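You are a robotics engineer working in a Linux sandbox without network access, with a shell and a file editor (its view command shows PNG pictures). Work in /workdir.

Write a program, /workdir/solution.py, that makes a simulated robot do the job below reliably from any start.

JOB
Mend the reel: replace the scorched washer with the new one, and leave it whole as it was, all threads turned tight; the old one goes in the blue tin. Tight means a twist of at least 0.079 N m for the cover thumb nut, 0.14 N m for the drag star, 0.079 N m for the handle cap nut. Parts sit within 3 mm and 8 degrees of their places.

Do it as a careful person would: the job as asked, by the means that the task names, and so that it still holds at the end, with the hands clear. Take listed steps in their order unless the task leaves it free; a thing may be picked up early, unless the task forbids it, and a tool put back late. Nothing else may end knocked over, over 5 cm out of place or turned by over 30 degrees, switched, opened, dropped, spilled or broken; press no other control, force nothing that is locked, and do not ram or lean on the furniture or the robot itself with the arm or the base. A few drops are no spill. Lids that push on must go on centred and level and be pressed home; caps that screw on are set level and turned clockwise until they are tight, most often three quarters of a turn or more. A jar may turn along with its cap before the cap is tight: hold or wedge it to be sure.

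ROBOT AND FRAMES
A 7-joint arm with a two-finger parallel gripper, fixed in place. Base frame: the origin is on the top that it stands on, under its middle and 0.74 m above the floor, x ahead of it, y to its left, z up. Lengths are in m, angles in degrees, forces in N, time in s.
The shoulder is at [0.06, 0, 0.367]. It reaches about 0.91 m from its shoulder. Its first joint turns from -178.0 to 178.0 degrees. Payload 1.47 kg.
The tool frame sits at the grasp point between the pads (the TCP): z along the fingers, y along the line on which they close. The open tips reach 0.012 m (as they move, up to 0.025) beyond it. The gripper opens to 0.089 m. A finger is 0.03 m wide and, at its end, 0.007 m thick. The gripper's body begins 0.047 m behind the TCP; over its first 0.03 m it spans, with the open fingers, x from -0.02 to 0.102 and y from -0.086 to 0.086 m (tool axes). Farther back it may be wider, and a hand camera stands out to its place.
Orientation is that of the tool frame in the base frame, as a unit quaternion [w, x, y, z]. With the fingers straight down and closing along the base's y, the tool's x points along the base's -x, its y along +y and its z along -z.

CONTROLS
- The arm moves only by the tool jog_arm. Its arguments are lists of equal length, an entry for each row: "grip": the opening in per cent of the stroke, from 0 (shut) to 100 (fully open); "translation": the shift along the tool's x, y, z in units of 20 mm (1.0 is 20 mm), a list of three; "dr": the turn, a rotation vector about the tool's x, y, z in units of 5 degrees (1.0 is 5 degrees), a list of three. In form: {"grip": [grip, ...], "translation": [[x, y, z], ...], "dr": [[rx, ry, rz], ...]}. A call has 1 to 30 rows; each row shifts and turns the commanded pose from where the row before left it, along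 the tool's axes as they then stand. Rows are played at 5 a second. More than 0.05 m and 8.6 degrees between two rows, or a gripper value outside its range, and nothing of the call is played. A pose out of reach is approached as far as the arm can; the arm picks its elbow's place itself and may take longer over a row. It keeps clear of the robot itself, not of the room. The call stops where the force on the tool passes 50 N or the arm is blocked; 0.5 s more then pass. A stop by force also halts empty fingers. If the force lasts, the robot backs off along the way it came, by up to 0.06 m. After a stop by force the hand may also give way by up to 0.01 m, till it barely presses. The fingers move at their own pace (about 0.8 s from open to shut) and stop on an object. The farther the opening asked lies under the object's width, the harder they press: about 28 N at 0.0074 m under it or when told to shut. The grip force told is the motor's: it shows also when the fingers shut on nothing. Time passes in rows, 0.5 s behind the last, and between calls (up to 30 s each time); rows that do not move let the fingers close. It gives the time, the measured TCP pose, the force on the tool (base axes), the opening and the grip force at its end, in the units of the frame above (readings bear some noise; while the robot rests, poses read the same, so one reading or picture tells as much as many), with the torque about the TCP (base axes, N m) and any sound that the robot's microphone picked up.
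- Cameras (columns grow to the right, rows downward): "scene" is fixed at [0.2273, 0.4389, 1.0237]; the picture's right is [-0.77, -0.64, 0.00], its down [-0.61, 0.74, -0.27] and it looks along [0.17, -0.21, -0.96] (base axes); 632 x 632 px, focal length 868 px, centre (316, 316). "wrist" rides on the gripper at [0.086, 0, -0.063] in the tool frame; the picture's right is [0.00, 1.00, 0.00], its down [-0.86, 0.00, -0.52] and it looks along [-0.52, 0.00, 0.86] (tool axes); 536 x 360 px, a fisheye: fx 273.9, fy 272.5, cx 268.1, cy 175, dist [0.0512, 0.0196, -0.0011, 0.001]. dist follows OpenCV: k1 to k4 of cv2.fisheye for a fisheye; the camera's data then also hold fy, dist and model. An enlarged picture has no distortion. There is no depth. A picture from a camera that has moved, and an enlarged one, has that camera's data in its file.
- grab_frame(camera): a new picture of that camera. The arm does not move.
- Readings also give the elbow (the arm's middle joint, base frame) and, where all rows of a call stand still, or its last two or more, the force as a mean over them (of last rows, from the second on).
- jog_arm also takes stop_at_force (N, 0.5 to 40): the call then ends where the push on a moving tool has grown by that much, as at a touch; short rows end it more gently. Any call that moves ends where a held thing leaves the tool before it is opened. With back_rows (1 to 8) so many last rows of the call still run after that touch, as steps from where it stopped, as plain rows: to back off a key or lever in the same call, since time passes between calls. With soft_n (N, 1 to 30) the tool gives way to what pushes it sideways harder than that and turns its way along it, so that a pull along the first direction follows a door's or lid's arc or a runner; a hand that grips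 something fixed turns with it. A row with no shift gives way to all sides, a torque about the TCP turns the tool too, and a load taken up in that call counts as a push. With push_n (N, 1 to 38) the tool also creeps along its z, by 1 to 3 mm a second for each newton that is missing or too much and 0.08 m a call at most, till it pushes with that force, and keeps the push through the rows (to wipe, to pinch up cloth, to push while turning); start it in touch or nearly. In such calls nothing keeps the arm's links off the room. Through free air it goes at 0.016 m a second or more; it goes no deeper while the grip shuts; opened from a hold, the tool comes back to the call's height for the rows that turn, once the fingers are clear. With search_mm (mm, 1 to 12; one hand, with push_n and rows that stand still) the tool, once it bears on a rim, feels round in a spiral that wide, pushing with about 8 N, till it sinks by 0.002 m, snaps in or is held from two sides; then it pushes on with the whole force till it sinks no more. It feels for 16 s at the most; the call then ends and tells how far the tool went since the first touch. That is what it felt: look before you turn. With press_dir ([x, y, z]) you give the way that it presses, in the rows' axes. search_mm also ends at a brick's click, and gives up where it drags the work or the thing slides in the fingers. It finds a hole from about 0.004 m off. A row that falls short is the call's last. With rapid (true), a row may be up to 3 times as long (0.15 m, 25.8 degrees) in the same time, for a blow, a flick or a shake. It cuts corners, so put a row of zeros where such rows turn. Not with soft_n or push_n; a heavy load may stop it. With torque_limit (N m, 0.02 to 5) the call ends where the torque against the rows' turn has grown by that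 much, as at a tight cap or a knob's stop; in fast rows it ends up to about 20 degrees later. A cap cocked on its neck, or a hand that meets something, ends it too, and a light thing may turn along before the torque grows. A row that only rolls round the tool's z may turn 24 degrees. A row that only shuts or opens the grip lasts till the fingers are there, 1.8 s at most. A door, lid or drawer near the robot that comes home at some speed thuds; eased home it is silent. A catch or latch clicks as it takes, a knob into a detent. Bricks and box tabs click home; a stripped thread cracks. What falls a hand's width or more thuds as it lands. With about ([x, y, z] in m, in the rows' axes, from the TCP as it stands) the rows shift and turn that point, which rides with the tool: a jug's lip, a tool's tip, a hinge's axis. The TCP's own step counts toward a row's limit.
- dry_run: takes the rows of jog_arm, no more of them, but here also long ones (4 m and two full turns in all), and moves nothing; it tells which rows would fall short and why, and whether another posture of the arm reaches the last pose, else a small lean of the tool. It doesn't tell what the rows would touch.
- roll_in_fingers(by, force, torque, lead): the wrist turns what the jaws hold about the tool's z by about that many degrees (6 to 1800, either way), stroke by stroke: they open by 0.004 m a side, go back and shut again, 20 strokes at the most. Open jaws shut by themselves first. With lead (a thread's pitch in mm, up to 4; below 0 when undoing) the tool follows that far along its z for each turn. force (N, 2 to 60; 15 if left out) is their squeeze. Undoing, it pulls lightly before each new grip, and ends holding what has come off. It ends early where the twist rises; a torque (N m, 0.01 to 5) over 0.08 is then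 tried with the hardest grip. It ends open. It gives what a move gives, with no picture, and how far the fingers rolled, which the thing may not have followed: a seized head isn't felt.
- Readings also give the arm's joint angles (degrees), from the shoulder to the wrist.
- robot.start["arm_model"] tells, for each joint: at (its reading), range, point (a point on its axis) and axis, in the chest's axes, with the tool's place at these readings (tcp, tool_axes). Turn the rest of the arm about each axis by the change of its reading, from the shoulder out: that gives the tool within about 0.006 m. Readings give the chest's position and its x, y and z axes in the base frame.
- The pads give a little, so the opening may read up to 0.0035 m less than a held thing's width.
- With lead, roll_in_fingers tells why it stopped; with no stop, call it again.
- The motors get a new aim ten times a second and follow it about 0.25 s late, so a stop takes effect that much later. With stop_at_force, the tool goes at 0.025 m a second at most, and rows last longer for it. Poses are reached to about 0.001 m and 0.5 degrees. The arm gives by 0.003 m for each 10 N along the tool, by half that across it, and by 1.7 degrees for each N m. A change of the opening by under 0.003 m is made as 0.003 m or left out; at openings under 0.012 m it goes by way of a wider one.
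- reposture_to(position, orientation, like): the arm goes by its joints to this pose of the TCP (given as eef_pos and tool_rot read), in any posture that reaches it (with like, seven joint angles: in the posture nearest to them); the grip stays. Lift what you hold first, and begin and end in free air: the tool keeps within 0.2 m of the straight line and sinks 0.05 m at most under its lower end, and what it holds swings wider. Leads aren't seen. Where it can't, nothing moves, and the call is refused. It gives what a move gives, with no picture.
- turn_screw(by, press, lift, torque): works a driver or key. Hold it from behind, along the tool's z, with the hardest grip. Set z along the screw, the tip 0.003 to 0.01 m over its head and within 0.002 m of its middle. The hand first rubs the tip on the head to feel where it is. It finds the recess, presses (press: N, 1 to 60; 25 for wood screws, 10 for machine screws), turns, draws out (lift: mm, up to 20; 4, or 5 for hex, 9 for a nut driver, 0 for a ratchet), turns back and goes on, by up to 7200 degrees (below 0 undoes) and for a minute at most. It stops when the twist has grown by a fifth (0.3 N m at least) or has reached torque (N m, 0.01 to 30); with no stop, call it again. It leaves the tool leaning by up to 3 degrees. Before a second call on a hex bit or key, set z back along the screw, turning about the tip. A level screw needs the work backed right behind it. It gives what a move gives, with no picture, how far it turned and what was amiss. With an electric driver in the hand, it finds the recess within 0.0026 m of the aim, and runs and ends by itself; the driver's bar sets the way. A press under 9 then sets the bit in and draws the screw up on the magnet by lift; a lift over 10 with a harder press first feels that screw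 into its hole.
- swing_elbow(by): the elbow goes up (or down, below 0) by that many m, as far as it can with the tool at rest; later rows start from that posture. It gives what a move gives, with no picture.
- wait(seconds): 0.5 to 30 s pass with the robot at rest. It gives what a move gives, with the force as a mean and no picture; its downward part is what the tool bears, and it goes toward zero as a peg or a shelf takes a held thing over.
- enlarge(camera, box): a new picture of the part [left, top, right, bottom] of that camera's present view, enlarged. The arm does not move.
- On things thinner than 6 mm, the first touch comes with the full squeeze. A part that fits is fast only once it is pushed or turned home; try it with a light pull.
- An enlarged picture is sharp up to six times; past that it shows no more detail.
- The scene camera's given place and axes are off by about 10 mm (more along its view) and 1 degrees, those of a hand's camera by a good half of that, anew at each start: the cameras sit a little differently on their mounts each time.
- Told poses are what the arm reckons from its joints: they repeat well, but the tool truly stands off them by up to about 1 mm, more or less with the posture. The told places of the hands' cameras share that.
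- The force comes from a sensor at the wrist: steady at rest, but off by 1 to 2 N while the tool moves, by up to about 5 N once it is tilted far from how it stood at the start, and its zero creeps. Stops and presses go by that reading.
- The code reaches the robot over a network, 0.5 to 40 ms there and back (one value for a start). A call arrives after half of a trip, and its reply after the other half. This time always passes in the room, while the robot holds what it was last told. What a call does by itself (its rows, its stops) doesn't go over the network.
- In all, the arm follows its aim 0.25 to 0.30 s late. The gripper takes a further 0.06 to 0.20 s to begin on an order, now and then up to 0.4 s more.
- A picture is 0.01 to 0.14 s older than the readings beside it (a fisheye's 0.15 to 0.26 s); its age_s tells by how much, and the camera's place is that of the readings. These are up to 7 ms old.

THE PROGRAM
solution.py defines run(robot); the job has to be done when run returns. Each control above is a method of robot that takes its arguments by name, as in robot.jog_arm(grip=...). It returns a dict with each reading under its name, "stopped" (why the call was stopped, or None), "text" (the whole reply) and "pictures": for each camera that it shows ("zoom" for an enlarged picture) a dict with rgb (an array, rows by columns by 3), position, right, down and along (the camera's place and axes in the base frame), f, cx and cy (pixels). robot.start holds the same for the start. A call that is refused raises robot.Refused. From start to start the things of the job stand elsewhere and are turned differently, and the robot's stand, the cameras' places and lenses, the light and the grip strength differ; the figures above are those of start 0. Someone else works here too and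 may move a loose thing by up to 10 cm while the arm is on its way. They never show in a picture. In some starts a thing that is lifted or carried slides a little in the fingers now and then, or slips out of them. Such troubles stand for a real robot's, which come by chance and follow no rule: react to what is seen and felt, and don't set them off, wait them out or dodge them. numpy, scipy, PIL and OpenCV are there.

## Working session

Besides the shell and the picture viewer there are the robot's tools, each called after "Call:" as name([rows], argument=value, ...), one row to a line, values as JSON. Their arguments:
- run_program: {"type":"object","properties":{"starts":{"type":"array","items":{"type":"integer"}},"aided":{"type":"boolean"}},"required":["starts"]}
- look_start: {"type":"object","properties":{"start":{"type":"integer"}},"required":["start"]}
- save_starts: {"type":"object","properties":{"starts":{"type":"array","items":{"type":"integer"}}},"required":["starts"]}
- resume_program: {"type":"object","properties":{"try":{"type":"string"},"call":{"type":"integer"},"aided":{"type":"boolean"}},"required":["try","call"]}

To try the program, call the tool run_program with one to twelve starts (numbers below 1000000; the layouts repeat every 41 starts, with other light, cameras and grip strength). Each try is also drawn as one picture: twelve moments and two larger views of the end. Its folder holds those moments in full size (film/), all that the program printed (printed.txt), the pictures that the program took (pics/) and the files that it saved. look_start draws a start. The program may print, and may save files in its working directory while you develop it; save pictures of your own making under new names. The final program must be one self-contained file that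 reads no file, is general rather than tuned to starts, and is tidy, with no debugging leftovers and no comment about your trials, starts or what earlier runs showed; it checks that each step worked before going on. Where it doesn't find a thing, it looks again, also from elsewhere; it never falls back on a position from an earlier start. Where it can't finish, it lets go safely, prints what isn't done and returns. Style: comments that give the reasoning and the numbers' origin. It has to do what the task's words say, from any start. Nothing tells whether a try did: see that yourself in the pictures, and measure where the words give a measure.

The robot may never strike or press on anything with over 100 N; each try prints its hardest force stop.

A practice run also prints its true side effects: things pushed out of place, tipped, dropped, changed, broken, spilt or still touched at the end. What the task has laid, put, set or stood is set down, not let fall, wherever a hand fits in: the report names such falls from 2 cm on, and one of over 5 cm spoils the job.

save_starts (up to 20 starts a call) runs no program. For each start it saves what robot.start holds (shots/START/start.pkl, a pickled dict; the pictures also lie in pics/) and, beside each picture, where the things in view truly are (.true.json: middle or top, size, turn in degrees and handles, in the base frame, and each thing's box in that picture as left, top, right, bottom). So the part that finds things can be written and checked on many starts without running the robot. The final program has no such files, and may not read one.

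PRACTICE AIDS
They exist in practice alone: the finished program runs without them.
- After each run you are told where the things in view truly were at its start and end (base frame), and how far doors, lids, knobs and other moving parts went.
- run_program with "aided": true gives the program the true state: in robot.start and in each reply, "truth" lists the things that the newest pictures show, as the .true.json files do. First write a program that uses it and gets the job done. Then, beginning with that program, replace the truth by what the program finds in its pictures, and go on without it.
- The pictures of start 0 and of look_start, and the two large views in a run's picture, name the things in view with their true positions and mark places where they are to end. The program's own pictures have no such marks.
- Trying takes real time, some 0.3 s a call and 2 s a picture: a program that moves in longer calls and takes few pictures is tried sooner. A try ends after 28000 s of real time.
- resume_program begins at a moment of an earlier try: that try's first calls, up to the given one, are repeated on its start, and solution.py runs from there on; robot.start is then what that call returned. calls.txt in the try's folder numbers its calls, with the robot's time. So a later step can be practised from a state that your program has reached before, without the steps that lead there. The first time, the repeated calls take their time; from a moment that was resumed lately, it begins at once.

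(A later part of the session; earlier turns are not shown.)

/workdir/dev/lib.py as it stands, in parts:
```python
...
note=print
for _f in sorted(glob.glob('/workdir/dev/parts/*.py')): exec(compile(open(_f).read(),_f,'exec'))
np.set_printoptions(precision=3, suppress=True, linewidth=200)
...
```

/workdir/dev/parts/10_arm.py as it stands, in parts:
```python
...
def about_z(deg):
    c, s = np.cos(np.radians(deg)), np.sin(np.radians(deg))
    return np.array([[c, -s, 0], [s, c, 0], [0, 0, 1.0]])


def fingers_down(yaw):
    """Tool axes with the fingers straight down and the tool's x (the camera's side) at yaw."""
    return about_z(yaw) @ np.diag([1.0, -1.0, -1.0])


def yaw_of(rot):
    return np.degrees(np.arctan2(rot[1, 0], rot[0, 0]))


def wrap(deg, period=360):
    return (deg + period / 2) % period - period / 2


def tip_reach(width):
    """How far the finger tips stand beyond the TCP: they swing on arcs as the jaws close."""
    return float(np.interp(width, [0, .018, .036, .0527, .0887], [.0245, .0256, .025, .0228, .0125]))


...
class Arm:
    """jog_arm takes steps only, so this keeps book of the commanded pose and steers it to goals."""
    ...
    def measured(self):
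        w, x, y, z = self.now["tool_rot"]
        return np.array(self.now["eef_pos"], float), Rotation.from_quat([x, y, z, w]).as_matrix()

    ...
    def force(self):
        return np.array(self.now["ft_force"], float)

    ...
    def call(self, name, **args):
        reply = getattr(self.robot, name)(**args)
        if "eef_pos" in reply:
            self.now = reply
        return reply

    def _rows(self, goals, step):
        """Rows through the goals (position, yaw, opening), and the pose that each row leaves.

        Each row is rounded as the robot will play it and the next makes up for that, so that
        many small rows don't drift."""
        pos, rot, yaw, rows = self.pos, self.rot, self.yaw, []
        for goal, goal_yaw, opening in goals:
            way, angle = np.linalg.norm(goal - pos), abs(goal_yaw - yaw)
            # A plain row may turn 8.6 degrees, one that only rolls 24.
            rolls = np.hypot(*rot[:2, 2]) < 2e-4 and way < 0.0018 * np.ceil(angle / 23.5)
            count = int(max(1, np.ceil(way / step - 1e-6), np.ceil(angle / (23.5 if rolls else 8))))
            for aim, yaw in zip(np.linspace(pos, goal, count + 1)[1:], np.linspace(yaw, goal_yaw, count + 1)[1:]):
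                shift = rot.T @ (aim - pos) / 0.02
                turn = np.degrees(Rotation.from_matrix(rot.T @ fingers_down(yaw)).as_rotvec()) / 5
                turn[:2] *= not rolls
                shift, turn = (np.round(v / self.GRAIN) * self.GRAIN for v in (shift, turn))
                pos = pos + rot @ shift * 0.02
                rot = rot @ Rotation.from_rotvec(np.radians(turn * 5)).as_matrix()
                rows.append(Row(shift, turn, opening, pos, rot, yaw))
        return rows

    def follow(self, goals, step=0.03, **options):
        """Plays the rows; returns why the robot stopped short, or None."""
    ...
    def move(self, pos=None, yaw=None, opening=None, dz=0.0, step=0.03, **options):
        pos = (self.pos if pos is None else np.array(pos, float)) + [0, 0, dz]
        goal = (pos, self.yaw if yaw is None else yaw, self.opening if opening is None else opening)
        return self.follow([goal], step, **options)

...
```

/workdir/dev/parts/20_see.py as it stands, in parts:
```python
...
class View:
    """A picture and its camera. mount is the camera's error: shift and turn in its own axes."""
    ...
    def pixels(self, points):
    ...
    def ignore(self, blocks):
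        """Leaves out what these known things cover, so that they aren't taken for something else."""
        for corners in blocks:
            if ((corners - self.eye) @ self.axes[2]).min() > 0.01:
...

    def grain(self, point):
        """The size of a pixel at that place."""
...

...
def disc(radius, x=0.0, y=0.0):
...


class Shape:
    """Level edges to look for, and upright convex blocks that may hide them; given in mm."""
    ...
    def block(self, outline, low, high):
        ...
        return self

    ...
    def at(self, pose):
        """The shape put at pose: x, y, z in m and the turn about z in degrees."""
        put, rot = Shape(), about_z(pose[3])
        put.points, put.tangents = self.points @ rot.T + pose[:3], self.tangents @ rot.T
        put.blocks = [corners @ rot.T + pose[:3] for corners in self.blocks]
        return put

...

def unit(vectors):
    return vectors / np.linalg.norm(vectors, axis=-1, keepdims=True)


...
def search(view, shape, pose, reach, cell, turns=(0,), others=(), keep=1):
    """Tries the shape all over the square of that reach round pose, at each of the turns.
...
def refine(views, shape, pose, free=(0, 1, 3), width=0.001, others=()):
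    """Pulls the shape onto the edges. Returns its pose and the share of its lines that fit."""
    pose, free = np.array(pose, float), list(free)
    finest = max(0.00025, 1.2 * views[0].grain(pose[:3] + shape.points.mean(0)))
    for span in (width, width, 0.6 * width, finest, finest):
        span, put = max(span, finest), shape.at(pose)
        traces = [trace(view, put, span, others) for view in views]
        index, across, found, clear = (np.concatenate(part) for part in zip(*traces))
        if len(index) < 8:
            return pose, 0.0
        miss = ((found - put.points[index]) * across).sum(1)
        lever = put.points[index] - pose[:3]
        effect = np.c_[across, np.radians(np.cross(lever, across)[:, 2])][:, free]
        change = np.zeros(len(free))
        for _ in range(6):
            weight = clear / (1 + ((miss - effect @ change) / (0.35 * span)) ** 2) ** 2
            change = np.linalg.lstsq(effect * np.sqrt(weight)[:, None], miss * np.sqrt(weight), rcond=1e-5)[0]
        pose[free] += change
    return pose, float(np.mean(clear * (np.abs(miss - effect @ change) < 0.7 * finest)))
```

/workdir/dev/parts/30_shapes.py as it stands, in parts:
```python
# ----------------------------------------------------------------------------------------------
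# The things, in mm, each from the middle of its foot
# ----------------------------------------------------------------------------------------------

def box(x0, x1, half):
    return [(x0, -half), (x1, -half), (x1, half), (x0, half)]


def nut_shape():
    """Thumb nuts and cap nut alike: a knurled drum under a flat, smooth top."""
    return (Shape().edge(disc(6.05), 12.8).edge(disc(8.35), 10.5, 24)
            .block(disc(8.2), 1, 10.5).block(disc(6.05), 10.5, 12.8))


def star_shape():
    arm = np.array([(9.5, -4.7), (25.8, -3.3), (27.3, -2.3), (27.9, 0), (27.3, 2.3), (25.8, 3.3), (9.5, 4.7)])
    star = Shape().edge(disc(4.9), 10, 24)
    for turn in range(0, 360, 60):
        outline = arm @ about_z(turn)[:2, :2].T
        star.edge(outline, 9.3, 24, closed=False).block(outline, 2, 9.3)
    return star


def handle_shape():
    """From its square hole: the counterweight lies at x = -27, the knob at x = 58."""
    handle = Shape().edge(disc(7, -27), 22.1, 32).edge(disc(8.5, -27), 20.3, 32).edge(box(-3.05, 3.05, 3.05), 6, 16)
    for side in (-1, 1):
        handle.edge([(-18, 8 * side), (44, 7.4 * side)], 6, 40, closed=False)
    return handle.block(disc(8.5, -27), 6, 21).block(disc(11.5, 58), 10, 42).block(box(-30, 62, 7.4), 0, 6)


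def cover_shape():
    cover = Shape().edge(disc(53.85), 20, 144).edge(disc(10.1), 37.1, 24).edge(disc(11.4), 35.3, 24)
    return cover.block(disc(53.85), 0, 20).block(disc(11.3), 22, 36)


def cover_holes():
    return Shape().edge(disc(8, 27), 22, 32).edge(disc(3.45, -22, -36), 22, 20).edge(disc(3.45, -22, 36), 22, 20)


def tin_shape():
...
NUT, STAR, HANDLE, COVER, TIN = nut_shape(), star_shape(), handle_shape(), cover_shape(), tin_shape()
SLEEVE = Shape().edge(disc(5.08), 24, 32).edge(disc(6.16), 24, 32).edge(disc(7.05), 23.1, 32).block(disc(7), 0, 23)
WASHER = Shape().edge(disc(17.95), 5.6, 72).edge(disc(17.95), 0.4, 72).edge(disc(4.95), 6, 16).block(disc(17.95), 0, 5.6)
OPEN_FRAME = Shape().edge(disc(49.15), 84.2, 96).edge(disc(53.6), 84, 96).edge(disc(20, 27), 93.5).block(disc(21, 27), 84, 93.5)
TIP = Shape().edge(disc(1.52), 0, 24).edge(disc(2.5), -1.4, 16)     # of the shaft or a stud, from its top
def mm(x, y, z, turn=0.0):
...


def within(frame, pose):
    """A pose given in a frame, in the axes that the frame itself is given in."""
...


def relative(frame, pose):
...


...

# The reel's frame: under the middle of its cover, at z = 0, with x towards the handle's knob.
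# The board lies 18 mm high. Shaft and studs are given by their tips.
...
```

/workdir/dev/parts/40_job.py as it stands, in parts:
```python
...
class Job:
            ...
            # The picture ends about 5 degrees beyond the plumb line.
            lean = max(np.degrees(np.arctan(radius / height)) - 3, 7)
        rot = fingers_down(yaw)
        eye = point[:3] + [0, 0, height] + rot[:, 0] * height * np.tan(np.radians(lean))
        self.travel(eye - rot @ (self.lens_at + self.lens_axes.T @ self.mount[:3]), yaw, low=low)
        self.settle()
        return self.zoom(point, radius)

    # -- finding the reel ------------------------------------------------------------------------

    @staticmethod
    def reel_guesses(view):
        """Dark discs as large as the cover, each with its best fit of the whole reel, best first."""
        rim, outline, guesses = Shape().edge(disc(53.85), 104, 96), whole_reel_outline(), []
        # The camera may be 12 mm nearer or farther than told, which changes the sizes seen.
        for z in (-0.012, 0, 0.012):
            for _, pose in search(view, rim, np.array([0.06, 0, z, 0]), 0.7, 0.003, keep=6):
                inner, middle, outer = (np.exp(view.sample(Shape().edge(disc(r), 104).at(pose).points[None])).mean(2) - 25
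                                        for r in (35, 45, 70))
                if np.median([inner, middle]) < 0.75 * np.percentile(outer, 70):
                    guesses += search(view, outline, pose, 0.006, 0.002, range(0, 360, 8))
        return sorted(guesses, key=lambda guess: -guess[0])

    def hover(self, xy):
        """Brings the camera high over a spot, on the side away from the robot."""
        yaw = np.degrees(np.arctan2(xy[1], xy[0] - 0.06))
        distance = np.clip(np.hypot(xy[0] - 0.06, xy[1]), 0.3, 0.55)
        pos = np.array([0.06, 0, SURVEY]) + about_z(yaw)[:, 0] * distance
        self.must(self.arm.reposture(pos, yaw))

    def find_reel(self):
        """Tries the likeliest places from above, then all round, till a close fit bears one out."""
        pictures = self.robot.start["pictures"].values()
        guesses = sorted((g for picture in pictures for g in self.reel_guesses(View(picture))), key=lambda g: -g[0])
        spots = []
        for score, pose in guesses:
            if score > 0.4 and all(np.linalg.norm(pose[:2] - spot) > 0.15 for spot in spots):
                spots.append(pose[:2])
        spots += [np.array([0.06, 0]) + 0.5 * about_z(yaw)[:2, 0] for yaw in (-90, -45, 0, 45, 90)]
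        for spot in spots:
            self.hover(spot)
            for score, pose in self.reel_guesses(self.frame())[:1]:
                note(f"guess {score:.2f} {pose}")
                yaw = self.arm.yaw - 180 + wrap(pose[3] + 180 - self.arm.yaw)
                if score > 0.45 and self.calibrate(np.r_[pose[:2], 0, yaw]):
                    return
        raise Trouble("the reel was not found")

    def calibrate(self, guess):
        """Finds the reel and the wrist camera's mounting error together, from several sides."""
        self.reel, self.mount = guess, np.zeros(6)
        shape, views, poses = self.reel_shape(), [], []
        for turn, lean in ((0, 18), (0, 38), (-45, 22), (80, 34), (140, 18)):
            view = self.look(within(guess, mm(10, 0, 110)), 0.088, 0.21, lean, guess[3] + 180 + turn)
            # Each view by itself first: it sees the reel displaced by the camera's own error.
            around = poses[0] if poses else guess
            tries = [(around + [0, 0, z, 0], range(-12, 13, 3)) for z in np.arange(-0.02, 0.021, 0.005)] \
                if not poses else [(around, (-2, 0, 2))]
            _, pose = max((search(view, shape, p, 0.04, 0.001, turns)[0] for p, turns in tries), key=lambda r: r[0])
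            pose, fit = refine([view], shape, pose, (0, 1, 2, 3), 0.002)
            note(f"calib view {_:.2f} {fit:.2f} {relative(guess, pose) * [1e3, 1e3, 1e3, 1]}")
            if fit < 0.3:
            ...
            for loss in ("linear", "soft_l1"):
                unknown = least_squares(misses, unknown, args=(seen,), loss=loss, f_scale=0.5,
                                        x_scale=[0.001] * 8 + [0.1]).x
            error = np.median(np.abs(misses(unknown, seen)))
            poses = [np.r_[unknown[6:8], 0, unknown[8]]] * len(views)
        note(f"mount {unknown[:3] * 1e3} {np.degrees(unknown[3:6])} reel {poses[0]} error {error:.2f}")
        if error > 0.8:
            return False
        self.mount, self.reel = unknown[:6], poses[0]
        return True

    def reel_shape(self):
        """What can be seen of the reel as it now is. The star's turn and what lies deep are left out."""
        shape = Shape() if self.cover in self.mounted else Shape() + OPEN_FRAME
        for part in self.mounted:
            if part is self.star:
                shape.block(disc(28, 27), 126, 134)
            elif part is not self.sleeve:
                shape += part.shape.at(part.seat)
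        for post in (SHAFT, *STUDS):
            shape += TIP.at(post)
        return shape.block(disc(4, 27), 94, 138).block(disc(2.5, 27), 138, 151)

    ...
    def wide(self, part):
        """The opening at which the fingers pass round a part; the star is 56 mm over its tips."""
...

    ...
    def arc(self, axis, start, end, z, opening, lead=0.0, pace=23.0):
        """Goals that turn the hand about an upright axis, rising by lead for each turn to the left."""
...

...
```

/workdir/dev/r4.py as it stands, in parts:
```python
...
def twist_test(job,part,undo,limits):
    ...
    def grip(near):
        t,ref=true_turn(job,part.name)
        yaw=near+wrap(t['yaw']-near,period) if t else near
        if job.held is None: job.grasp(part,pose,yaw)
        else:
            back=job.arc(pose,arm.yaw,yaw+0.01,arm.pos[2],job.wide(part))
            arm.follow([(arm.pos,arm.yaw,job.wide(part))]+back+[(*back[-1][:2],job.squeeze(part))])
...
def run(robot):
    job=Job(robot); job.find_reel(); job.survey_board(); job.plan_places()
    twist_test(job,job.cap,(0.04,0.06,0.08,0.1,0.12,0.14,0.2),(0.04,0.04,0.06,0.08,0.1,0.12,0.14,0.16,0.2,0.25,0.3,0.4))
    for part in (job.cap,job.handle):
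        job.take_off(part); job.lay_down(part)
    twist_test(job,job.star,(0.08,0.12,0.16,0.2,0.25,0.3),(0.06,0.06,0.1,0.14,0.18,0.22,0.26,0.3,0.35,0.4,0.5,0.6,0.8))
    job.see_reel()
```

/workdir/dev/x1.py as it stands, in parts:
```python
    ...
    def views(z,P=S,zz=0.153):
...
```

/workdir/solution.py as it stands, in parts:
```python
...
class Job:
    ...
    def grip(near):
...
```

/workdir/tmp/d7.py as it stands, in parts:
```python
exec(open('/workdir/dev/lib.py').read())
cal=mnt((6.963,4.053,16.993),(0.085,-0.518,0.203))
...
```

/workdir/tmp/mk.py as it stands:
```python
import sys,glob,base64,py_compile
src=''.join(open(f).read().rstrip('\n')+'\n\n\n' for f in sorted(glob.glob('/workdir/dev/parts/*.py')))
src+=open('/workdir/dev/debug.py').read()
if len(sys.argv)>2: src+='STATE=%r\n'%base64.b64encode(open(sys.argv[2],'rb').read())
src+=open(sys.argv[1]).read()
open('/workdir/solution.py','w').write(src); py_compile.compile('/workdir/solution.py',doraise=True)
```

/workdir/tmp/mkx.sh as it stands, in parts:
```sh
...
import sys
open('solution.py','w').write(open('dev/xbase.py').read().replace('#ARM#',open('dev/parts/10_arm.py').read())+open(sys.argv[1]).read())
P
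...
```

```bash
cd /workdir && python3 - <<'EOF'
s=open('dev/r4.py').read()
s=s.replace("back=job.arc(pose,arm.yaw,yaw+0.01,arm.pos[2],job.wide(part))","back=job.arc(pose,arm.yaw,yaw+0.0137,arm.pos[2],job.wide(part))")
s=s.replace("job=Job(robot); job.find_reel()","job=Job(robot); job.squeeze=lambda part: 0.0 if part is job.cap else part.span-0.008; job.find_reel()")
s=s.replace("(0.04,0.06,0.08,0.1,0.12,0.14,0.2),(0.04,0.04,0.06,0.08,0.1,0.12,0.14,0.16,0.2,0.25,0.3,0.4)","(0.2,),(0.07,0.14,0.14,0.2,0.25,0.3,0.4)")
s=s.replace("(0.08,0.12,0.16,0.2,0.25,0.3),","(0.4,),")
open('dev/r4.py','w').write(s)
EOF
python3 tmp/mk.py dev/r4.py
```

```text
(no output)
```

Call:
run_program(starts=[0,13,8], aided=true)

```text
start 0: the program ran to its end; ended at 366 s after 246 calls; force stops 0; side effects: none; picture: runs/023_start0/film.png
truly, at the start (base frame, m): new washer middle [0.283, 0.269, 0.033], turned -135.0 degrees; reel side cover middle [0.484, 0.307, 0.103], turned -135.0 degrees; drag sleeve middle [0.465, 0.288, 0.112], turned -135.0 degrees; reel handle middle [0.453, 0.276, 0.159], turned -135.0 degrees; cover thumb nut middle [0.475, 0.348, 0.112], turned -135.0 degrees; cover thumb nut middle [0.525, 0.298, 0.112], turned -135.0 degrees; drag star middle [0.465, 0.288, 0.129], turned -135.0 degrees; handle cap nut middle [0.465, 0.288, 0.151], turned -135.0 degrees; tin top [0.191, 0.177, 0.022], turned -135.0 degrees; blue tin middle [0.191, 0.177, 0.029], turned -135.0 degrees
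truly, at the end (base frame, m): new washer middle [0.283, 0.269, 0.033], turned -135.0 degrees; reel side cover middle [0.485, 0.308, 0.103], turned -166.0 degrees; drag sleeve middle [0.459, 0.302, 0.112], turned -166.0 degrees; reel handle middle [0.353, 0.396, 0.039], turned -141.0 degrees; cover thumb nut middle [0.497, 0.348, 0.112], turned -166.0 degrees; cover thumb nut middle [0.515, 0.278, 0.112], turned -166.0 degrees; drag star middle [0.458, 0.302, 0.129], turned -166.0 degrees; handle cap nut middle [0.232, 0.276, 0.025], turned -140.0 degrees; tin top [0.191, 0.177, 0.022], turned -135.0 degrees; trolling reel frame middle [0.485, 0.306, 0.086], turned -166.0 degrees; reel project board middle [0.456, 0.336, 0.018], turned -135.0 degrees; reel leaflet middle [0.641, 0.067, 0.133], turned -146.0 degrees; blue tin middle [0.191, 0.177, 0.029], turned -135.0 degrees

start 13: the program ran to its end; ended at 371 s after 249 calls; force stops 0; side effects: none; picture: runs/023_start13/film.png
truly, at the start (base frame, m): new washer middle [0.269, -0.283, 0.033], turned 135.0 degrees; reel side cover middle [0.308, -0.484, 0.103], turned 135.0 degrees; drag sleeve middle [0.289, -0.465, 0.112], turned 135.0 degrees; reel handle middle [0.277, -0.453, 0.159], turned 135.0 degrees; cover thumb nut middle [0.349, -0.474, 0.112], turned 135.0 degrees; cover thumb nut middle [0.298, -0.525, 0.112], turned 135.0 degrees; drag star middle [0.289, -0.465, 0.129], turned 135.0 degrees; handle cap nut middle [0.289, -0.465, 0.151], turned 135.0 degrees; tin top [0.177, -0.191, 0.022], turned 135.0 degrees; trolling reel frame middle [0.306, -0.486, 0.086], turned 135.0 degrees; reel project board middle [0.336, -0.456, 0.018], turned 135.0 degrees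; blue tin middle [0.177, -0.191, 0.029], turned 135.0 degrees
truly, at the end (base frame, m): new washer middle [0.269, -0.283, 0.033], turned 135.0 degrees; reel side cover middle [0.308, -0.484, 0.103], turned 120.0 degrees; drag sleeve middle [0.295, -0.461, 0.112], turned 121.0 degrees; reel handle middle [0.365, -0.337, 0.039], turned 142.0 degrees; cover thumb nut middle [0.35, -0.485, 0.112], turned 120.0 degrees; cover thumb nut middle [0.288, -0.521, 0.112], turned 120.0 degrees; drag star middle [0.295, -0.461, 0.129], turned 120.0 degrees; handle cap nut middle [0.224, -0.271, 0.025], turned 133.0 degrees; tin top [0.177, -0.191, 0.022], turned 135.0 degrees; trolling reel frame middle [0.307, -0.485, 0.086], turned 120.0 degrees; reel project board middle [0.336, -0.456, 0.018], turned 135.0 degrees; reel leaflet middle [0.069, -0.637, 0.133], turned 122.0 degrees; blue tin middle [0.177, -0.191, 0.029], turned 135.0 degrees; flasher project board middle [0.244, -0.548, -0.163], turned 135.0 degrees

start 8: the program ran to its end; ended at 282 s after 173 calls; force stops 0; side effects: none; picture: runs/023_start8/film.png
truly, at the start (base frame, m): new washer middle [0.248, 0.304, 0.033], turned -135.0 degrees; reel side cover middle [0.449, 0.343, 0.103], turned -135.0 degrees; drag sleeve middle [0.43, 0.324, 0.112], turned -135.0 degrees; reel handle middle [0.418, 0.312, 0.159], turned -135.0 degrees; cover thumb nut middle [0.439, 0.384, 0.112], turned -135.0 degrees; cover thumb nut middle [0.49, 0.333, 0.112], turned -135.0 degrees; drag star middle [0.43, 0.324, 0.129], turned -135.0 degrees; handle cap nut middle [0.43, 0.324, 0.151], turned -135.0 degrees; tin top [0.156, 0.212, 0.022], turned -135.0 degrees; trolling reel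 frame middle [0.45, 0.341, 0.086], turned -135.0 degrees; reel project board middle [0.421, 0.371, 0.018], turned -135.0 degrees; blue tin middle [0.156, 0.212, 0.029], turned -135.0 degrees
truly, at the end (base frame, m): new washer middle [0.248, 0.304, 0.033], turned -135.0 degrees; reel side cover middle [0.449, 0.344, 0.103], turned -129.0 degrees; drag sleeve middle [0.432, 0.323, 0.112], turned -129.0 degrees; reel handle middle [0.43, 0.304, 0.169], turned -134.0 degrees; cover thumb nut middle [0.435, 0.383, 0.112], turned -129.0 degrees; cover thumb nut middle [0.49, 0.338, 0.112], turned -129.0 degrees; drag star middle [0.432, 0.323, 0.129], turned -129.0 degrees; handle cap nut middle [0.202, 0.291, 0.025], turned -135.0 degrees; tin top [0.156, 0.212, 0.022], turned -135.0 degrees; trolling reel frame middle [0.45, 0.342, 0.086], turned -129.0 degrees; reel project board middle [0.421, 0.371, 0.018], turned -135.0 degrees; blue tin middle [0.156, 0.212, 0.029], turned -135.0 degrees; reel leaflet middle [0.704, 0.212, 0.133], turned -140.0 degrees
FAILED Trouble('the arm was stopped: stopped in row 4: the held thing left the tool; the commanded pose is now the measured one')
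```

```bash
cd /workdir && for s in 0 13 8; do grep -v -E "calib|place|pinpoint|undo|pull|^reel|File|\^|guess|mount|tin|washer|name|lifted|set True|in hand" runs/023_start$s/log.txt | cut -c1-200; done
```

```text
  grasp t=51 p=(30.5,-2.4) tip=146.8 e=(0.3,-0.2,-0.3) yaw=-35.9 w=15.2 F=(1.3,0.8,0.4) Tz=0.01 
by 36 lim 0.2 pace 3: free hand 36.0 w 15.2->15.2 Tz -0.02 ff 27.7 nut 35.0 reel -135.0 
by -40 lim 0.07 pace 3: STOP hand -37.7 w 15.2->15.2 Tz -0.02 ff 28.5 nut -2.0 reel -136.0 
by -40 lim 0.14 pace 3: STOP hand -15.1 w 15.2->15.2 Tz -0.07 ff 27.9 nut -17.0 reel -136.0 
by -40 lim 0.14 pace 3: STOP hand -0.6 w 15.2->15.2 Tz -0.11 ff 27.6 nut -17.0 reel -136.0 
by -40 lim 0.2 pace 3: STOP hand -5.8 w 15.2->15.2 Tz 0.06 ff 27.7 nut -21.0 reel -136.0 
by -40 lim 0.25 pace 3: free hand -40.0 w 15.2->15.6 Tz 0.05 ff 27.7 nut -27.0 reel -140.0 
by -40 lim 0.3 pace 3: free hand -40.0 w 15.2->15.2 Tz 0.15 ff 27.8 nut -28.0 reel -141.0 
by -40 lim 0.4 pace 3: free hand -40.0 w 15.2->15.2 Tz 0.11 ff 27.8 nut -29.0 reel -141.0 
  grasp t=107 p=(30.2,-2.0) tip=146.9 e=(0.0,0.3,-0.1) yaw=-36.1 w=15.6 F=(0.8,0.4,-0.1) Tz=0.01 
off after 6.2
  grasp t=274 p=(27.4,0.3) tip=139.2 e=(0.3,0.8,0.2) yaw=-1.7 w=14.8 F=(0.4,2.4,0.0) Tz=0.01 
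  grasp t=302 p=(27.0,0.8) tip=127.2 e=(-0.1,0.5,0.1) yaw=-0.1 w=50.1 F=(0.4,2.5,0.1) Tz=0.01 
by 36 lim 0.4 pace 3: free hand 36.0 w 50.1->50.1 Tz -0.03 ff 26.8 nut 36.0 reel -141.0 
by -40 lim 0.06 pace 3: STOP hand -11.3 w 50.1->50.1 Tz -0.06 ff 27.2 nut 25.0 reel -141.0 
by -40 lim 0.06 pace 3: STOP hand -1.3 w 50.1->50.1 Tz -0.06 ff 27.5 nut 24.0 reel -141.0 
by -40 lim 0.1 pace 3: STOP hand -3.8 w 50.1->50.1 Tz -0.09 ff 27.6 nut 20.0 reel -141.0 
by -40 lim 0.14 pace 3: STOP hand -7.8 w 50.1->50.1 Tz -0.17 ff 27.9 nut 13.0 reel -142.0 
by -40 lim 0.18 pace 3: STOP hand -7.6 w 50.1->50.1 Tz -0.16 ff 27.1 nut 8.0 reel -145.0 
by -40 lim 0.22 pace 3: STOP hand -2.7 w 50.1->50.1 Tz -0.1 ff 27.5 nut 3.0 reel -143.0 
by -40 lim 0.26 pace 3: STOP hand -7.6 w 50.1->50.1 Tz -0.01 ff 27.2 nut 0.0 reel -147.0 
by -40 lim 0.3 pace 3: STOP hand -5.0 w 50.1->50.1 Tz -0.15 ff 27.7 nut 0.0 reel -152.0 
by -40 lim 0.35 pace 3: STOP hand -2.6 w 50.1->50.1 Tz -0.15 ff 27.3 nut 1.0 reel -155.0 
by -40 lim 0.4 pace 3: STOP hand -5.3 w 50.1->50.1 Tz -0.16 ff 26.9 nut 0.0 reel -158.0 
by -40 lim 0.5 pace 3: STOP hand -12.8 w 50.1->49.7 Tz -0.06 ff 27.2 nut 0.0 reel -164.0 
by -40 lim 0.6 pace 3: STOP hand -9.5 w 50.1->49.7 Tz -0.03 ff 26.6 nut 0.0 reel -165.0 
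by -40 lim 0.8 pace 3: STOP hand -9.5 w 50.1->49.7 Tz 0.04 ff 26.7 nut 0.0 reel -166.0 
  grasp t=53 p=(30.4,-2.9) tip=146.7 e=(0.3,-0.6,-0.4) yaw=-35.7 w=15.2 F=(-0.8,-0.3,0.7) Tz=0.01 
by 36 lim 0.2 pace 3: free hand 36.0 w 15.2->15.2 Tz 0.01 ff 28.2 nut 36.0 reel 135.0 
by -40 lim 0.07 pace 3: STOP hand -36.9 w 15.2->15.2 Tz -0.04 ff 28.1 nut -1.0 reel 135.0 
by -40 lim 0.14 pace 3: STOP hand -18.1 w 15.2->15.2 Tz -0.05 ff 28.0 nut -19.0 reel 135.0 
by -40 lim 0.14 pace 3: STOP hand -1.3 w 15.2->15.2 Tz -0.12 ff 27.8 nut -21.0 reel 136.0 
by -40 lim 0.2 pace 3: STOP hand -7.6 w 15.2->15.6 Tz -0.06 ff 27.3 nut -23.0 reel 133.0 
by -40 lim 0.25 pace 3: STOP hand -8.6 w 15.2->15.6 Tz -0.02 ff 27.4 nut -26.0 reel 132.0 
by -40 lim 0.3 pace 3: free hand -40.0 w 15.2->15.2 Tz 0.15 ff 27.9 nut -28.0 reel 132.0 
by -40 lim 0.4 pace 3: free hand -40.0 w 15.2->15.2 Tz 0.16 ff 27.8 nut -30.0 reel 133.0 
  grasp t=106 p=(30.0,-2.2) tip=147.4 e=(0.2,-0.0,0.4) yaw=-35.8 w=15.6 F=(0.2,-1.0,0.2) Tz=0.01 
off after 6.2
  grasp t=281 p=(26.6,-0.1) tip=139.3 e=(0.1,-0.1,0.3) yaw=-0.9 w=15.2 F=(-0.6,-0.7,0.3) Tz=0.0 
  grasp t=308 p=(26.9,-0.3) tip=127.4 e=(-0.0,-0.7,0.4) yaw=0.3 w=50.0 F=(1.3,-2.1,1.2) Tz=-0.01 
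by 36 lim 0.4 pace 3: free hand 36.0 w 50.0->50.0 Tz -0.03 ff 26.9 nut 31.0 reel 146.0 
by -40 lim 0.06 pace 3: STOP hand -6.5 w 50.0->50.0 Tz -0.06 ff 27.5 nut 24.0 reel 146.0 
by -40 lim 0.06 pace 3: STOP hand -2.2 w 50.0->50.0 Tz -0.06 ff 27.2 nut 22.0 reel 146.0 
by -40 lim 0.1 pace 3: STOP hand -5.7 w 50.0->50.0 Tz -0.14 ff 27.8 nut 16.0 reel 146.0 
by -40 lim 0.14 pace 3: STOP hand -2.2 w 50.0->50.0 Tz -0.12 ff 27.3 nut 15.0 reel 145.0 
by -40 lim 0.18 pace 3: STOP hand -7.9 w 50.0->50.0 Tz -0.16 ff 27.8 nut 10.0 reel 142.0 
by -40 lim 0.22 pace 3: STOP hand -6.1 w 50.0->50.0 Tz -0.16 ff 27.6 nut 5.0 reel 141.0 
by -40 lim 0.26 pace 3: STOP hand -8.6 w 50.0->50.0 Tz 0.0 ff 27.2 nut 0.0 reel 137.0 
by -40 lim 0.3 pace 3: STOP hand -5.8 w 50.0->50.0 Tz -0.13 ff 27.7 nut 0.0 reel 131.0 
by -40 lim 0.35 pace 3: STOP hand -3.7 w 50.0->50.0 Tz -0.1 ff 26.5 nut 0.0 reel 128.0 
by -40 lim 0.4 pace 3: STOP hand -4.5 w 50.0->49.6 Tz -0.11 ff 26.7 nut 0.0 reel 128.0 
by -40 lim 0.5 pace 3: STOP hand -6.2 w 50.0->49.6 Tz -0.05 ff 26.6 nut 0.0 reel 127.0 
by -40 lim 0.6 pace 3: STOP hand -7.0 w 50.0->50.0 Tz 0.02 ff 27.5 nut 0.0 reel 124.0 
by -40 lim 0.8 pace 3: STOP hand -37.5 w 50.0->42.3 Tz 0.07 ff 0.1 nut 0.0 reel 120.0 
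  grasp t=51 p=(30.1,-2.5) tip=146.6 e=(-0.0,-0.1,-0.5) yaw=-35.9 w=15.2 F=(-0.1,-0.1,0.5) Tz=0.01 
by 36 lim 0.2 pace 3: free hand 36.0 w 15.2->15.2 Tz -0.01 ff 28.4 nut 36.0 reel -135.0 
by -40 lim 0.07 pace 3: free hand -40.0 w 15.2->15.2 Tz 0.03 ff 28.1 nut -4.0 reel -135.0 
by -40 lim 0.14 pace 3: STOP hand -13.7 w 15.2->15.2 Tz -0.06 ff 27.8 nut -17.0 reel -135.0 
by -40 lim 0.14 pace 3: STOP hand -3.3 w 15.2->15.2 Tz -0.08 ff 27.5 nut -20.0 reel -135.0 
by -40 lim 0.2 pace 3: STOP hand -6.8 w 15.2->15.2 Tz -0.07 ff 28.3 nut -23.0 reel -136.0 
by -40 lim 0.25 pace 3: free hand -40.0 w 15.2->15.2 Tz 0.09 ff 27.6 nut -28.0 reel -136.0 
by -40 lim 0.3 pace 3: free hand -40.0 w 15.2->15.2 Tz 0.15 ff 27.8 nut -30.0 reel -136.0 
by -40 lim 0.4 pace 3: free hand -40.0 w 15.2->15.6 Tz 0.13 ff 27.4 nut -31.0 reel -136.0 
  grasp t=106 p=(30.6,-2.2) tip=147.5 e=(0.2,0.1,0.5) yaw=-36.1 w=15.6 F=(0.3,-0.1,0.0) Tz=-0.03 
off after 6.2
  grasp t=278 p=(26.4,-0.7) tip=139.4 e=(-0.1,-0.4,0.4) yaw=-1.3 w=14.8 F=(0.5,0.2,0.6) Tz=0.0 
Traceback (most recent call last):
<run_path>.Trouble: the arm was stopped: stopped in row 4: the held thing left the tool; the commanded pose is now the measured one
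```

```bash
cd /workdir; tail -22 runs/023_start8/log.txt | head -8 | cut -c1-200; tail -6 runs/023_start8/calls.txt; python3 - <<'EOF'
import cv2
im=cv2.imread('/workdir/runs/023_start8/film.png'); print(im.shape); cv2.imwrite('/workdir/tmp/a.png',im[600:])
EOF
```

```text
  lifted None t=280 p=(26.1,-1.0) foot=159.6 e=(-0.4,-0.6,0.6) yaw=-1.3 w=14.8 F=(0.8,0.1,-0.1) Tz=-0.01 
  in hand 0.82 0.81 [-0.431 -1.201  0.     0.229] 0.79 [-0.085 -1.192  0.488  0.288]
Traceback (most recent call last):
  File "solution.py", line 970, in run
    try: f(robot)
         ~^^^^^^^
  File "solution.py", line 1044, in run
    job.take_off(part); job.lay_down(part)
168 275.9 s jog_arm
169 277.6 s jog_arm
170 279.7 s jog_arm
171 280.7 s wait
172 280.7 s enlarge
173 282.2 s jog_arm
(1000, 1280, 3)
```

View /workdir/tmp/a.png

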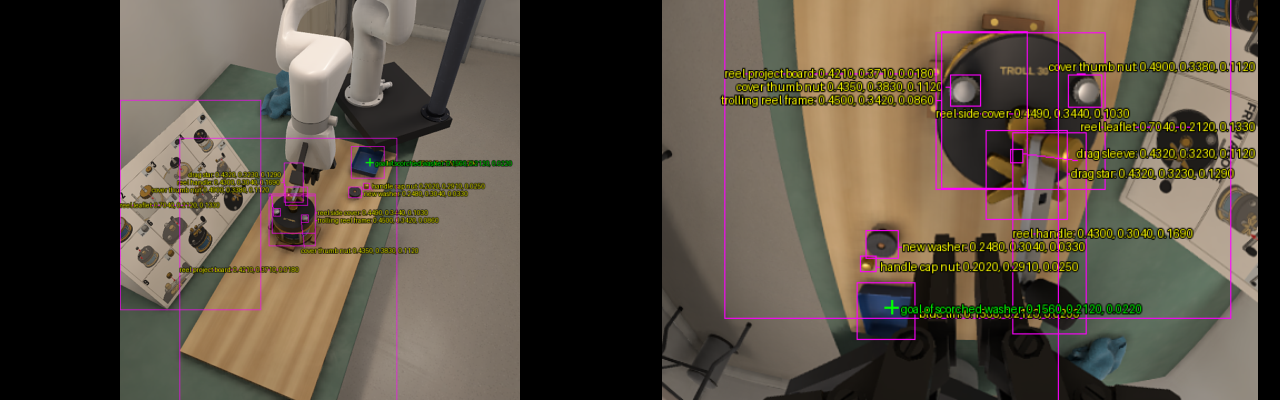

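```bash
cd /workdir && cp -r dev/parts dev/parts_v1 && python3 - <<'EOF'
import re
p='dev/parts/10_arm.py'; s=open(p).read()
s=s.replace('''def yaw_of(rot):''','''# With the fingers straight down the arm reaches from NEAR to FAR, measured from its first joint.
PIVOT, NEAR, FAR = np.array([0.06, 0]), 0.235, 0.69


def radius_of(pos):
    return np.linalg.norm(np.asarray(pos)[..., :2] - PIVOT, axis=-1)


def tool_axes(pos, yaw):
    """Inside NEAR the hand leans, so that the wrist, 0.3 m behind the TCP, stays out at NEAR."""
    x, y = (pos[:2] - PIVOT) / radius_of(pos)
    lean = max(0.0, NEAR - radius_of(pos)) / 0.3
    return Rotation.from_rotvec([-y * lean, x * lean, 0]).as_matrix() @ fingers_down(yaw)


def yaw_of(rot):''')
s=s.replace('''            # A plain row may turn 8.6 degrees, one that only rolls 24.
''','''            # A row that only rolls may turn 24 degrees, any other 8.6: here 6 in yaw and 6 in lean.
''')
s=s.replace("np.ceil(angle / (23.5 if rolls else 8))","np.ceil(angle / (23.5 if rolls else 6))")
s=s.replace("Rotation.from_matrix(rot.T @ fingers_down(yaw))","Rotation.from_matrix(rot.T @ tool_axes(aim, yaw))")
s=s.replace("rolls = np.hypot(*rot[:2, 2]) < 2e-4 and way < 0.0018 * np.ceil(angle / 23.5)","rolls = np.hypot(*rot[:2, 2]) < 4e-4 and way < 0.0018 * np.ceil(angle / 23.5)")
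open(p,'w').write(s)

p='dev/parts/20_see.py'; s=open(p).read()
s=s.replace('''        """The shape put at pose: x, y, z in m and the turn about z in degrees."""
        put, rot = Shape(), about_z(pose[3])''','''        """The shape put at pose: x, y, z in m, then yaw and perhaps pitch and roll in degrees."""
        put, rot = Shape(), attitude(pose)''')
s=s.replace('''def unit(vectors):''','''def attitude(pose):
    return Rotation.from_euler("ZYX", np.r_[pose[3:], 0, 0][:3], degrees=True).as_matrix()


def unit(vectors):''')
s=s.replace('''        effect = np.c_[across, np.radians(np.cross(lever, across)[:, 2])][:, free]''','''        axes = np.c_[[0, 0, 1], about_z(pose[3])[:, 1], attitude(pose)[:, 0]]
        effect = np.c_[across, np.radians(np.cross(lever, across) @ axes)][:, free]''')
s=s.replace("    finest = max(0.00025, 1.2 * views[0].grain(pose[:3] + shape.points.mean(0)))","    finest = max(0.00025, 1.2 * views[0].grain(shape.at(pose).points.mean(0)))")
open(p,'w').write(s)

p='dev/parts/30_shapes.py'; s=open(p).read()
s=s[:s.index("# The reel's frame: under")]
s+='''def placed(bulk, pose):
    """Upright cylinders, given as x, y, radius and top in mm from a pose, in m in the pose's frame."""
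    rows = np.array(bulk, float) / 1000
    return np.c_[rows[:, :2] @ about_z(pose[3])[:2, :2].T + pose[:2], rows[:, 2], rows[:, 3] + pose[2]]


# The reel's frame: under the middle of its cover, at z = 0, with x towards the handle's knob.
# The board's frame is the same, as it was before the reel was touched.
BOARD = 0.018                                 # height of the board's top
BOARD_X, BOARD_Y = (-0.38, 0.38), (-0.19, 0.11)
PEG = 0.030                                   # height at which the new washer lies on its peg
TIN_FLOOR = 0.004
SHAFT, STUDS = mm(27, 0, 153), (mm(-22, -36, 115.1), mm(-22, 36, 115.1))     # their tips
PITCH = 0.001        # of all three threads
THREAD = 0.006       # how far a nut rises till it is off

# What else stands in the hand's way: the bare reel, its cleats, and the leaflet leaning behind the board.
BARE_REEL = [(0, 0, 55, 94), (27, 0, 5, 153), (-22, -36, 4, 116), (-22, 36, 4, 116)]
FITTINGS = [(0, 0, 86, 34)] + [(x, y, 100, top) for x in range(-300, 301, 60) for y, top in ((250, 100), (290, 270))]


class Thing:
    """bulk: upright cylinders that enclose it. period: after how many degrees it looks the same,
    0 if it is round. pose: where it was last seen, unless it is on the reel or in the hand."""

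    def __init__(self, name, shape, bulk, period=0):
        self.name, self.shape, self.bulk, self.period = name, shape, bulk, period
        self.pose = None


class Part(Thing):
    """seat: its foot on the reel. post: the tip that it goes on over. span: its width in the grip.
    wide: the opening at which the fingers pass round it. tips: how far over its foot they take it.
    tight: the twist to turn it to, if it has a thread."""

    def __init__(self, name, shape, bulk, seat, post, span, wide, tips, period=0, tight=0.0):
        super().__init__(name, shape, bulk, period)
        self.seat, self.post, self.tight = seat, post, tight
        self.span, self.wide, self.tips = span / 1000, wide / 1000, tips / 1000
        self.rise = 0.0      # how far over its seat it sits, while it is on its post

    @property
    def on_post(self):
        return self.seat + [0, 0, self.rise, 0]
'''
open(p,'w').write(s)

old=open('dev/parts_v1/40_job.py').read()
find=old[old.index("    # -- finding the reel"):old.index("    def reel_shape")]
find=find.replace("xy[0] - 0.06))","xy[0] - PIVOT[0]))").replace("np.clip(np.hypot(xy[0] - 0.06, xy[1]), 0.3, 0.55)","np.clip(radius_of(xy), 0.3, 0.55)")
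find=find.replace("np.array([0.06, 0, SURVEY])","np.r_[PIVOT, SURVEY]").replace("np.array([0.06, 0]) + 0.5","PIVOT + 0.5").replace("np.array([0.06, 0, z, 0])","np.r_[PIVOT, z, 0]")
find=find.replace("self.reel, self.mount = guess, np.zeros(6)","self.reel, self.board, self.mount = guess, guess, np.zeros(6)").replace("self.mount, self.reel = unknown[:6], poses[0]","self.mount, self.reel, self.board = unknown[:6], poses[0], poses[0]")
head='''# ----------------------------------------------------------------------------------------------
# The job
# ----------------------------------------------------------------------------------------------

SURVEY = 0.38        # TCP height for looking round, well over the leaflet (0.265)
LOOSE = 0.062        # no loose thing reaches higher; the tallest is the handle, 42 mm on the board


class Trouble(Exception):
    """A step did not work."""


class Job:
    def __init__(self, robot):
        self.robot, self.arm = robot, Arm(robot)
        self.lens = robot.start["pictures"]["wrist"]
        pos, rot = self.arm.measured()
        self.lens_at = rot.T @ (np.array(self.lens["position"]) - pos)
        self.lens_axes = View(self.lens).told @ rot
        self.mount = np.zeros(6)
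        self.reel = self.board = None
        self.held = self.hold = None     # the part in the fingers, and its pose from the TCP
        self.blocked = []                # places on the board that turned out not to be free

        # The twists are 1.7 times those asked for, as the wrist's reading wavers by 0.03 N m.
        nut, washer = [(0, 0, 9, 13)], [(0, 0, 18, 6)]
        crank = [(-27, 0, 9, 22), *((x, 0, 10, 6) for x in range(-12, 45, 14)), (58, 0, 12, 42)]
        self.cap = Part("handle cap nut", NUT, nut, mm(27, 0, 144), SHAFT, 15.6, 22, 3, tight=0.135)
        self.handle = Part("handle", HANDLE, crank, mm(27, 0, 138), SHAFT, 15, 23, 1, period=360)
        self.star = Part("drag star", STAR, [(0, 0, 28, 10)], mm(27, 0, 124), SHAFT, 50, 64, 3, period=60, tight=0.24)
        self.sleeve = Part("sleeve", SLEEVE, [(0, 0, 7, 24)], mm(27, 0, 100), SHAFT, 13.5, 22, 11)
        self.nuts = [Part("cover thumb nut", NUT, nut, stud - mm(0, 0, 9.1), stud, 15.6, 24, 2.5, tight=0.135)
                     for stud in STUDS]
        self.cover = Part("cover", COVER + cover_holes(), [(0, 0, 54, 22), (0, 0, 12, 38)], mm(0, 0, 84), SHAFT,
                          22, 30, 25, period=360)
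        self.old = Part("scorched washer", WASHER, washer, mm(27, 0, 94), SHAFT, 35.8, 42, 1)
        self.new = Part("new washer", WASHER, washer, mm(27, 0, 94), SHAFT, 35.8, 44, 1)
        self.tin = Thing("tin", TIN, [(x, y, 34, 22) for x in (-24, 24) for y in (-14, 14)], period=180)
        self.peg = Thing("peg", Shape(), [(0, 0, 12, 30)])
        self.stack = [self.cover, *self.nuts, self.sleeve, self.star, self.handle, self.cap]
        self.mounted = [self.old, *self.stack]
        self.things = [self.tin, self.peg, self.new, self.old, *self.stack]

    @property
    def facing(self):
        """The hand's usual yaw: the camera away from the knob, the fingers across the handle."""
        return self.reel[3] + 180

    # -- getting about -------------------------------------------------------------------------

    def must(self, stopped):
        """Makes sure that a move was played to its end and that what was held still is."""
        part = self.held
        if part and ("left the tool" in (stopped or "") or self.arm.width < part.span - 0.005):
            part.pose = within(np.r_[self.arm.measured()[0], self.arm.yaw], self.hold)
            self.held = None
            if part in self.mounted:
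                self.mounted.remove(part)
            dropped(self, part)
            raise Trouble(f"the {part.name} slipped out of the fingers")
        if stopped:
            raise Trouble(f"the arm was stopped: {stopped}")

    def feel(self, goals, **options):
        """A move that may end at a touch or a twist; True if it did."""
        stopped = self.arm.follow(goals, **options)
        touched = bool(stopped) and "asked" in stopped
        self.must(None if touched else stopped)
        return touched

    def feel_to(self, z, force, step=0.001):
        return self.feel([(np.r_[self.arm.pos[:2], z], self.arm.yaw, self.arm.opening)], step=step, stop_at_force=force)

    def obstacles(self, without=None):
        """Upright cylinders (x, y, radius, top) round all that is known to stand about."""
        groups = [(FITTINGS, self.board), (BARE_REEL, self.reel)]
        groups += [(part.bulk, within(self.reel, part.on_post)) for part in self.mounted if part is not self.held]
        groups += [(thing.bulk, thing.pose) for thing in self.things if thing.pose is not None and thing is not without]
        return np.concatenate([placed(bulk, pose) for bulk, pose in groups])

    @staticmethod
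    def lowest(spots, yaws, opening, obstacles, margin, load=(), foot=0.0):
        """For each spot and yaw, the lowest TCP height at which the hand passes over the obstacles.

        load are the cylinders of a held part, from the TCP, and foot is its height."""
        dx, dy = np.moveaxis(obstacles[None, :, :2] - spots[:, None, :2], -1, 0)
        cos, sin = (f(np.radians(yaws)).reshape(-1, 1) for f in (np.cos, np.sin))
        x, y = dx * cos + dy * sin, dy * cos - dx * sin
        # Finger tips, their links, the body with the camera, the wrist: x from, x to, y either way, underside.
        hand = [(-0.015, 0.015, opening / 2 + 0.013, -tip_reach(opening)), (-0.015, 0.015, opening / 2 + 0.03, 0.015),
                (-0.02, 0.102, 0.086, 0.047), (-0.05, 0.105, 0.086, 0.077)]
        gaps = [(np.hypot(x - np.clip(x, back, ahead), y - np.clip(y, -side, side)), under)
                for back, ahead, side, under in hand]
        gaps += [(np.hypot(x - cx, y - cy) - radius, foot) for cx, cy, radius, _ in load]
        return np.max([np.where(gap < obstacles[:, 2] + margin, obstacles[:, 3] - under, 0).max(1)
                       for gap, under in gaps], axis=0)

    def clear_height(self, spots, yaws, opening):
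        """The TCP height at which the hand and its load are 4 mm over everything near these spots."""
        load, foot = (placed(self.held.bulk, self.hold), self.hold[2]) if self.held else ((), -tip_reach(0.018))
        width = self.held.span if self.held else opening
        return 0.004 + max(LOOSE - foot, self.lowest(spots, yaws, width, self.obstacles(), 0.012, load, foot).max())

    def travel(self, pos, yaw, opening=None):
        """Up, across and down; no higher than needed, so that a part that slips doesn't fall far."""
        arm, pos = self.arm, np.array(pos[:3])
        opening = arm.opening if opening is None else opening
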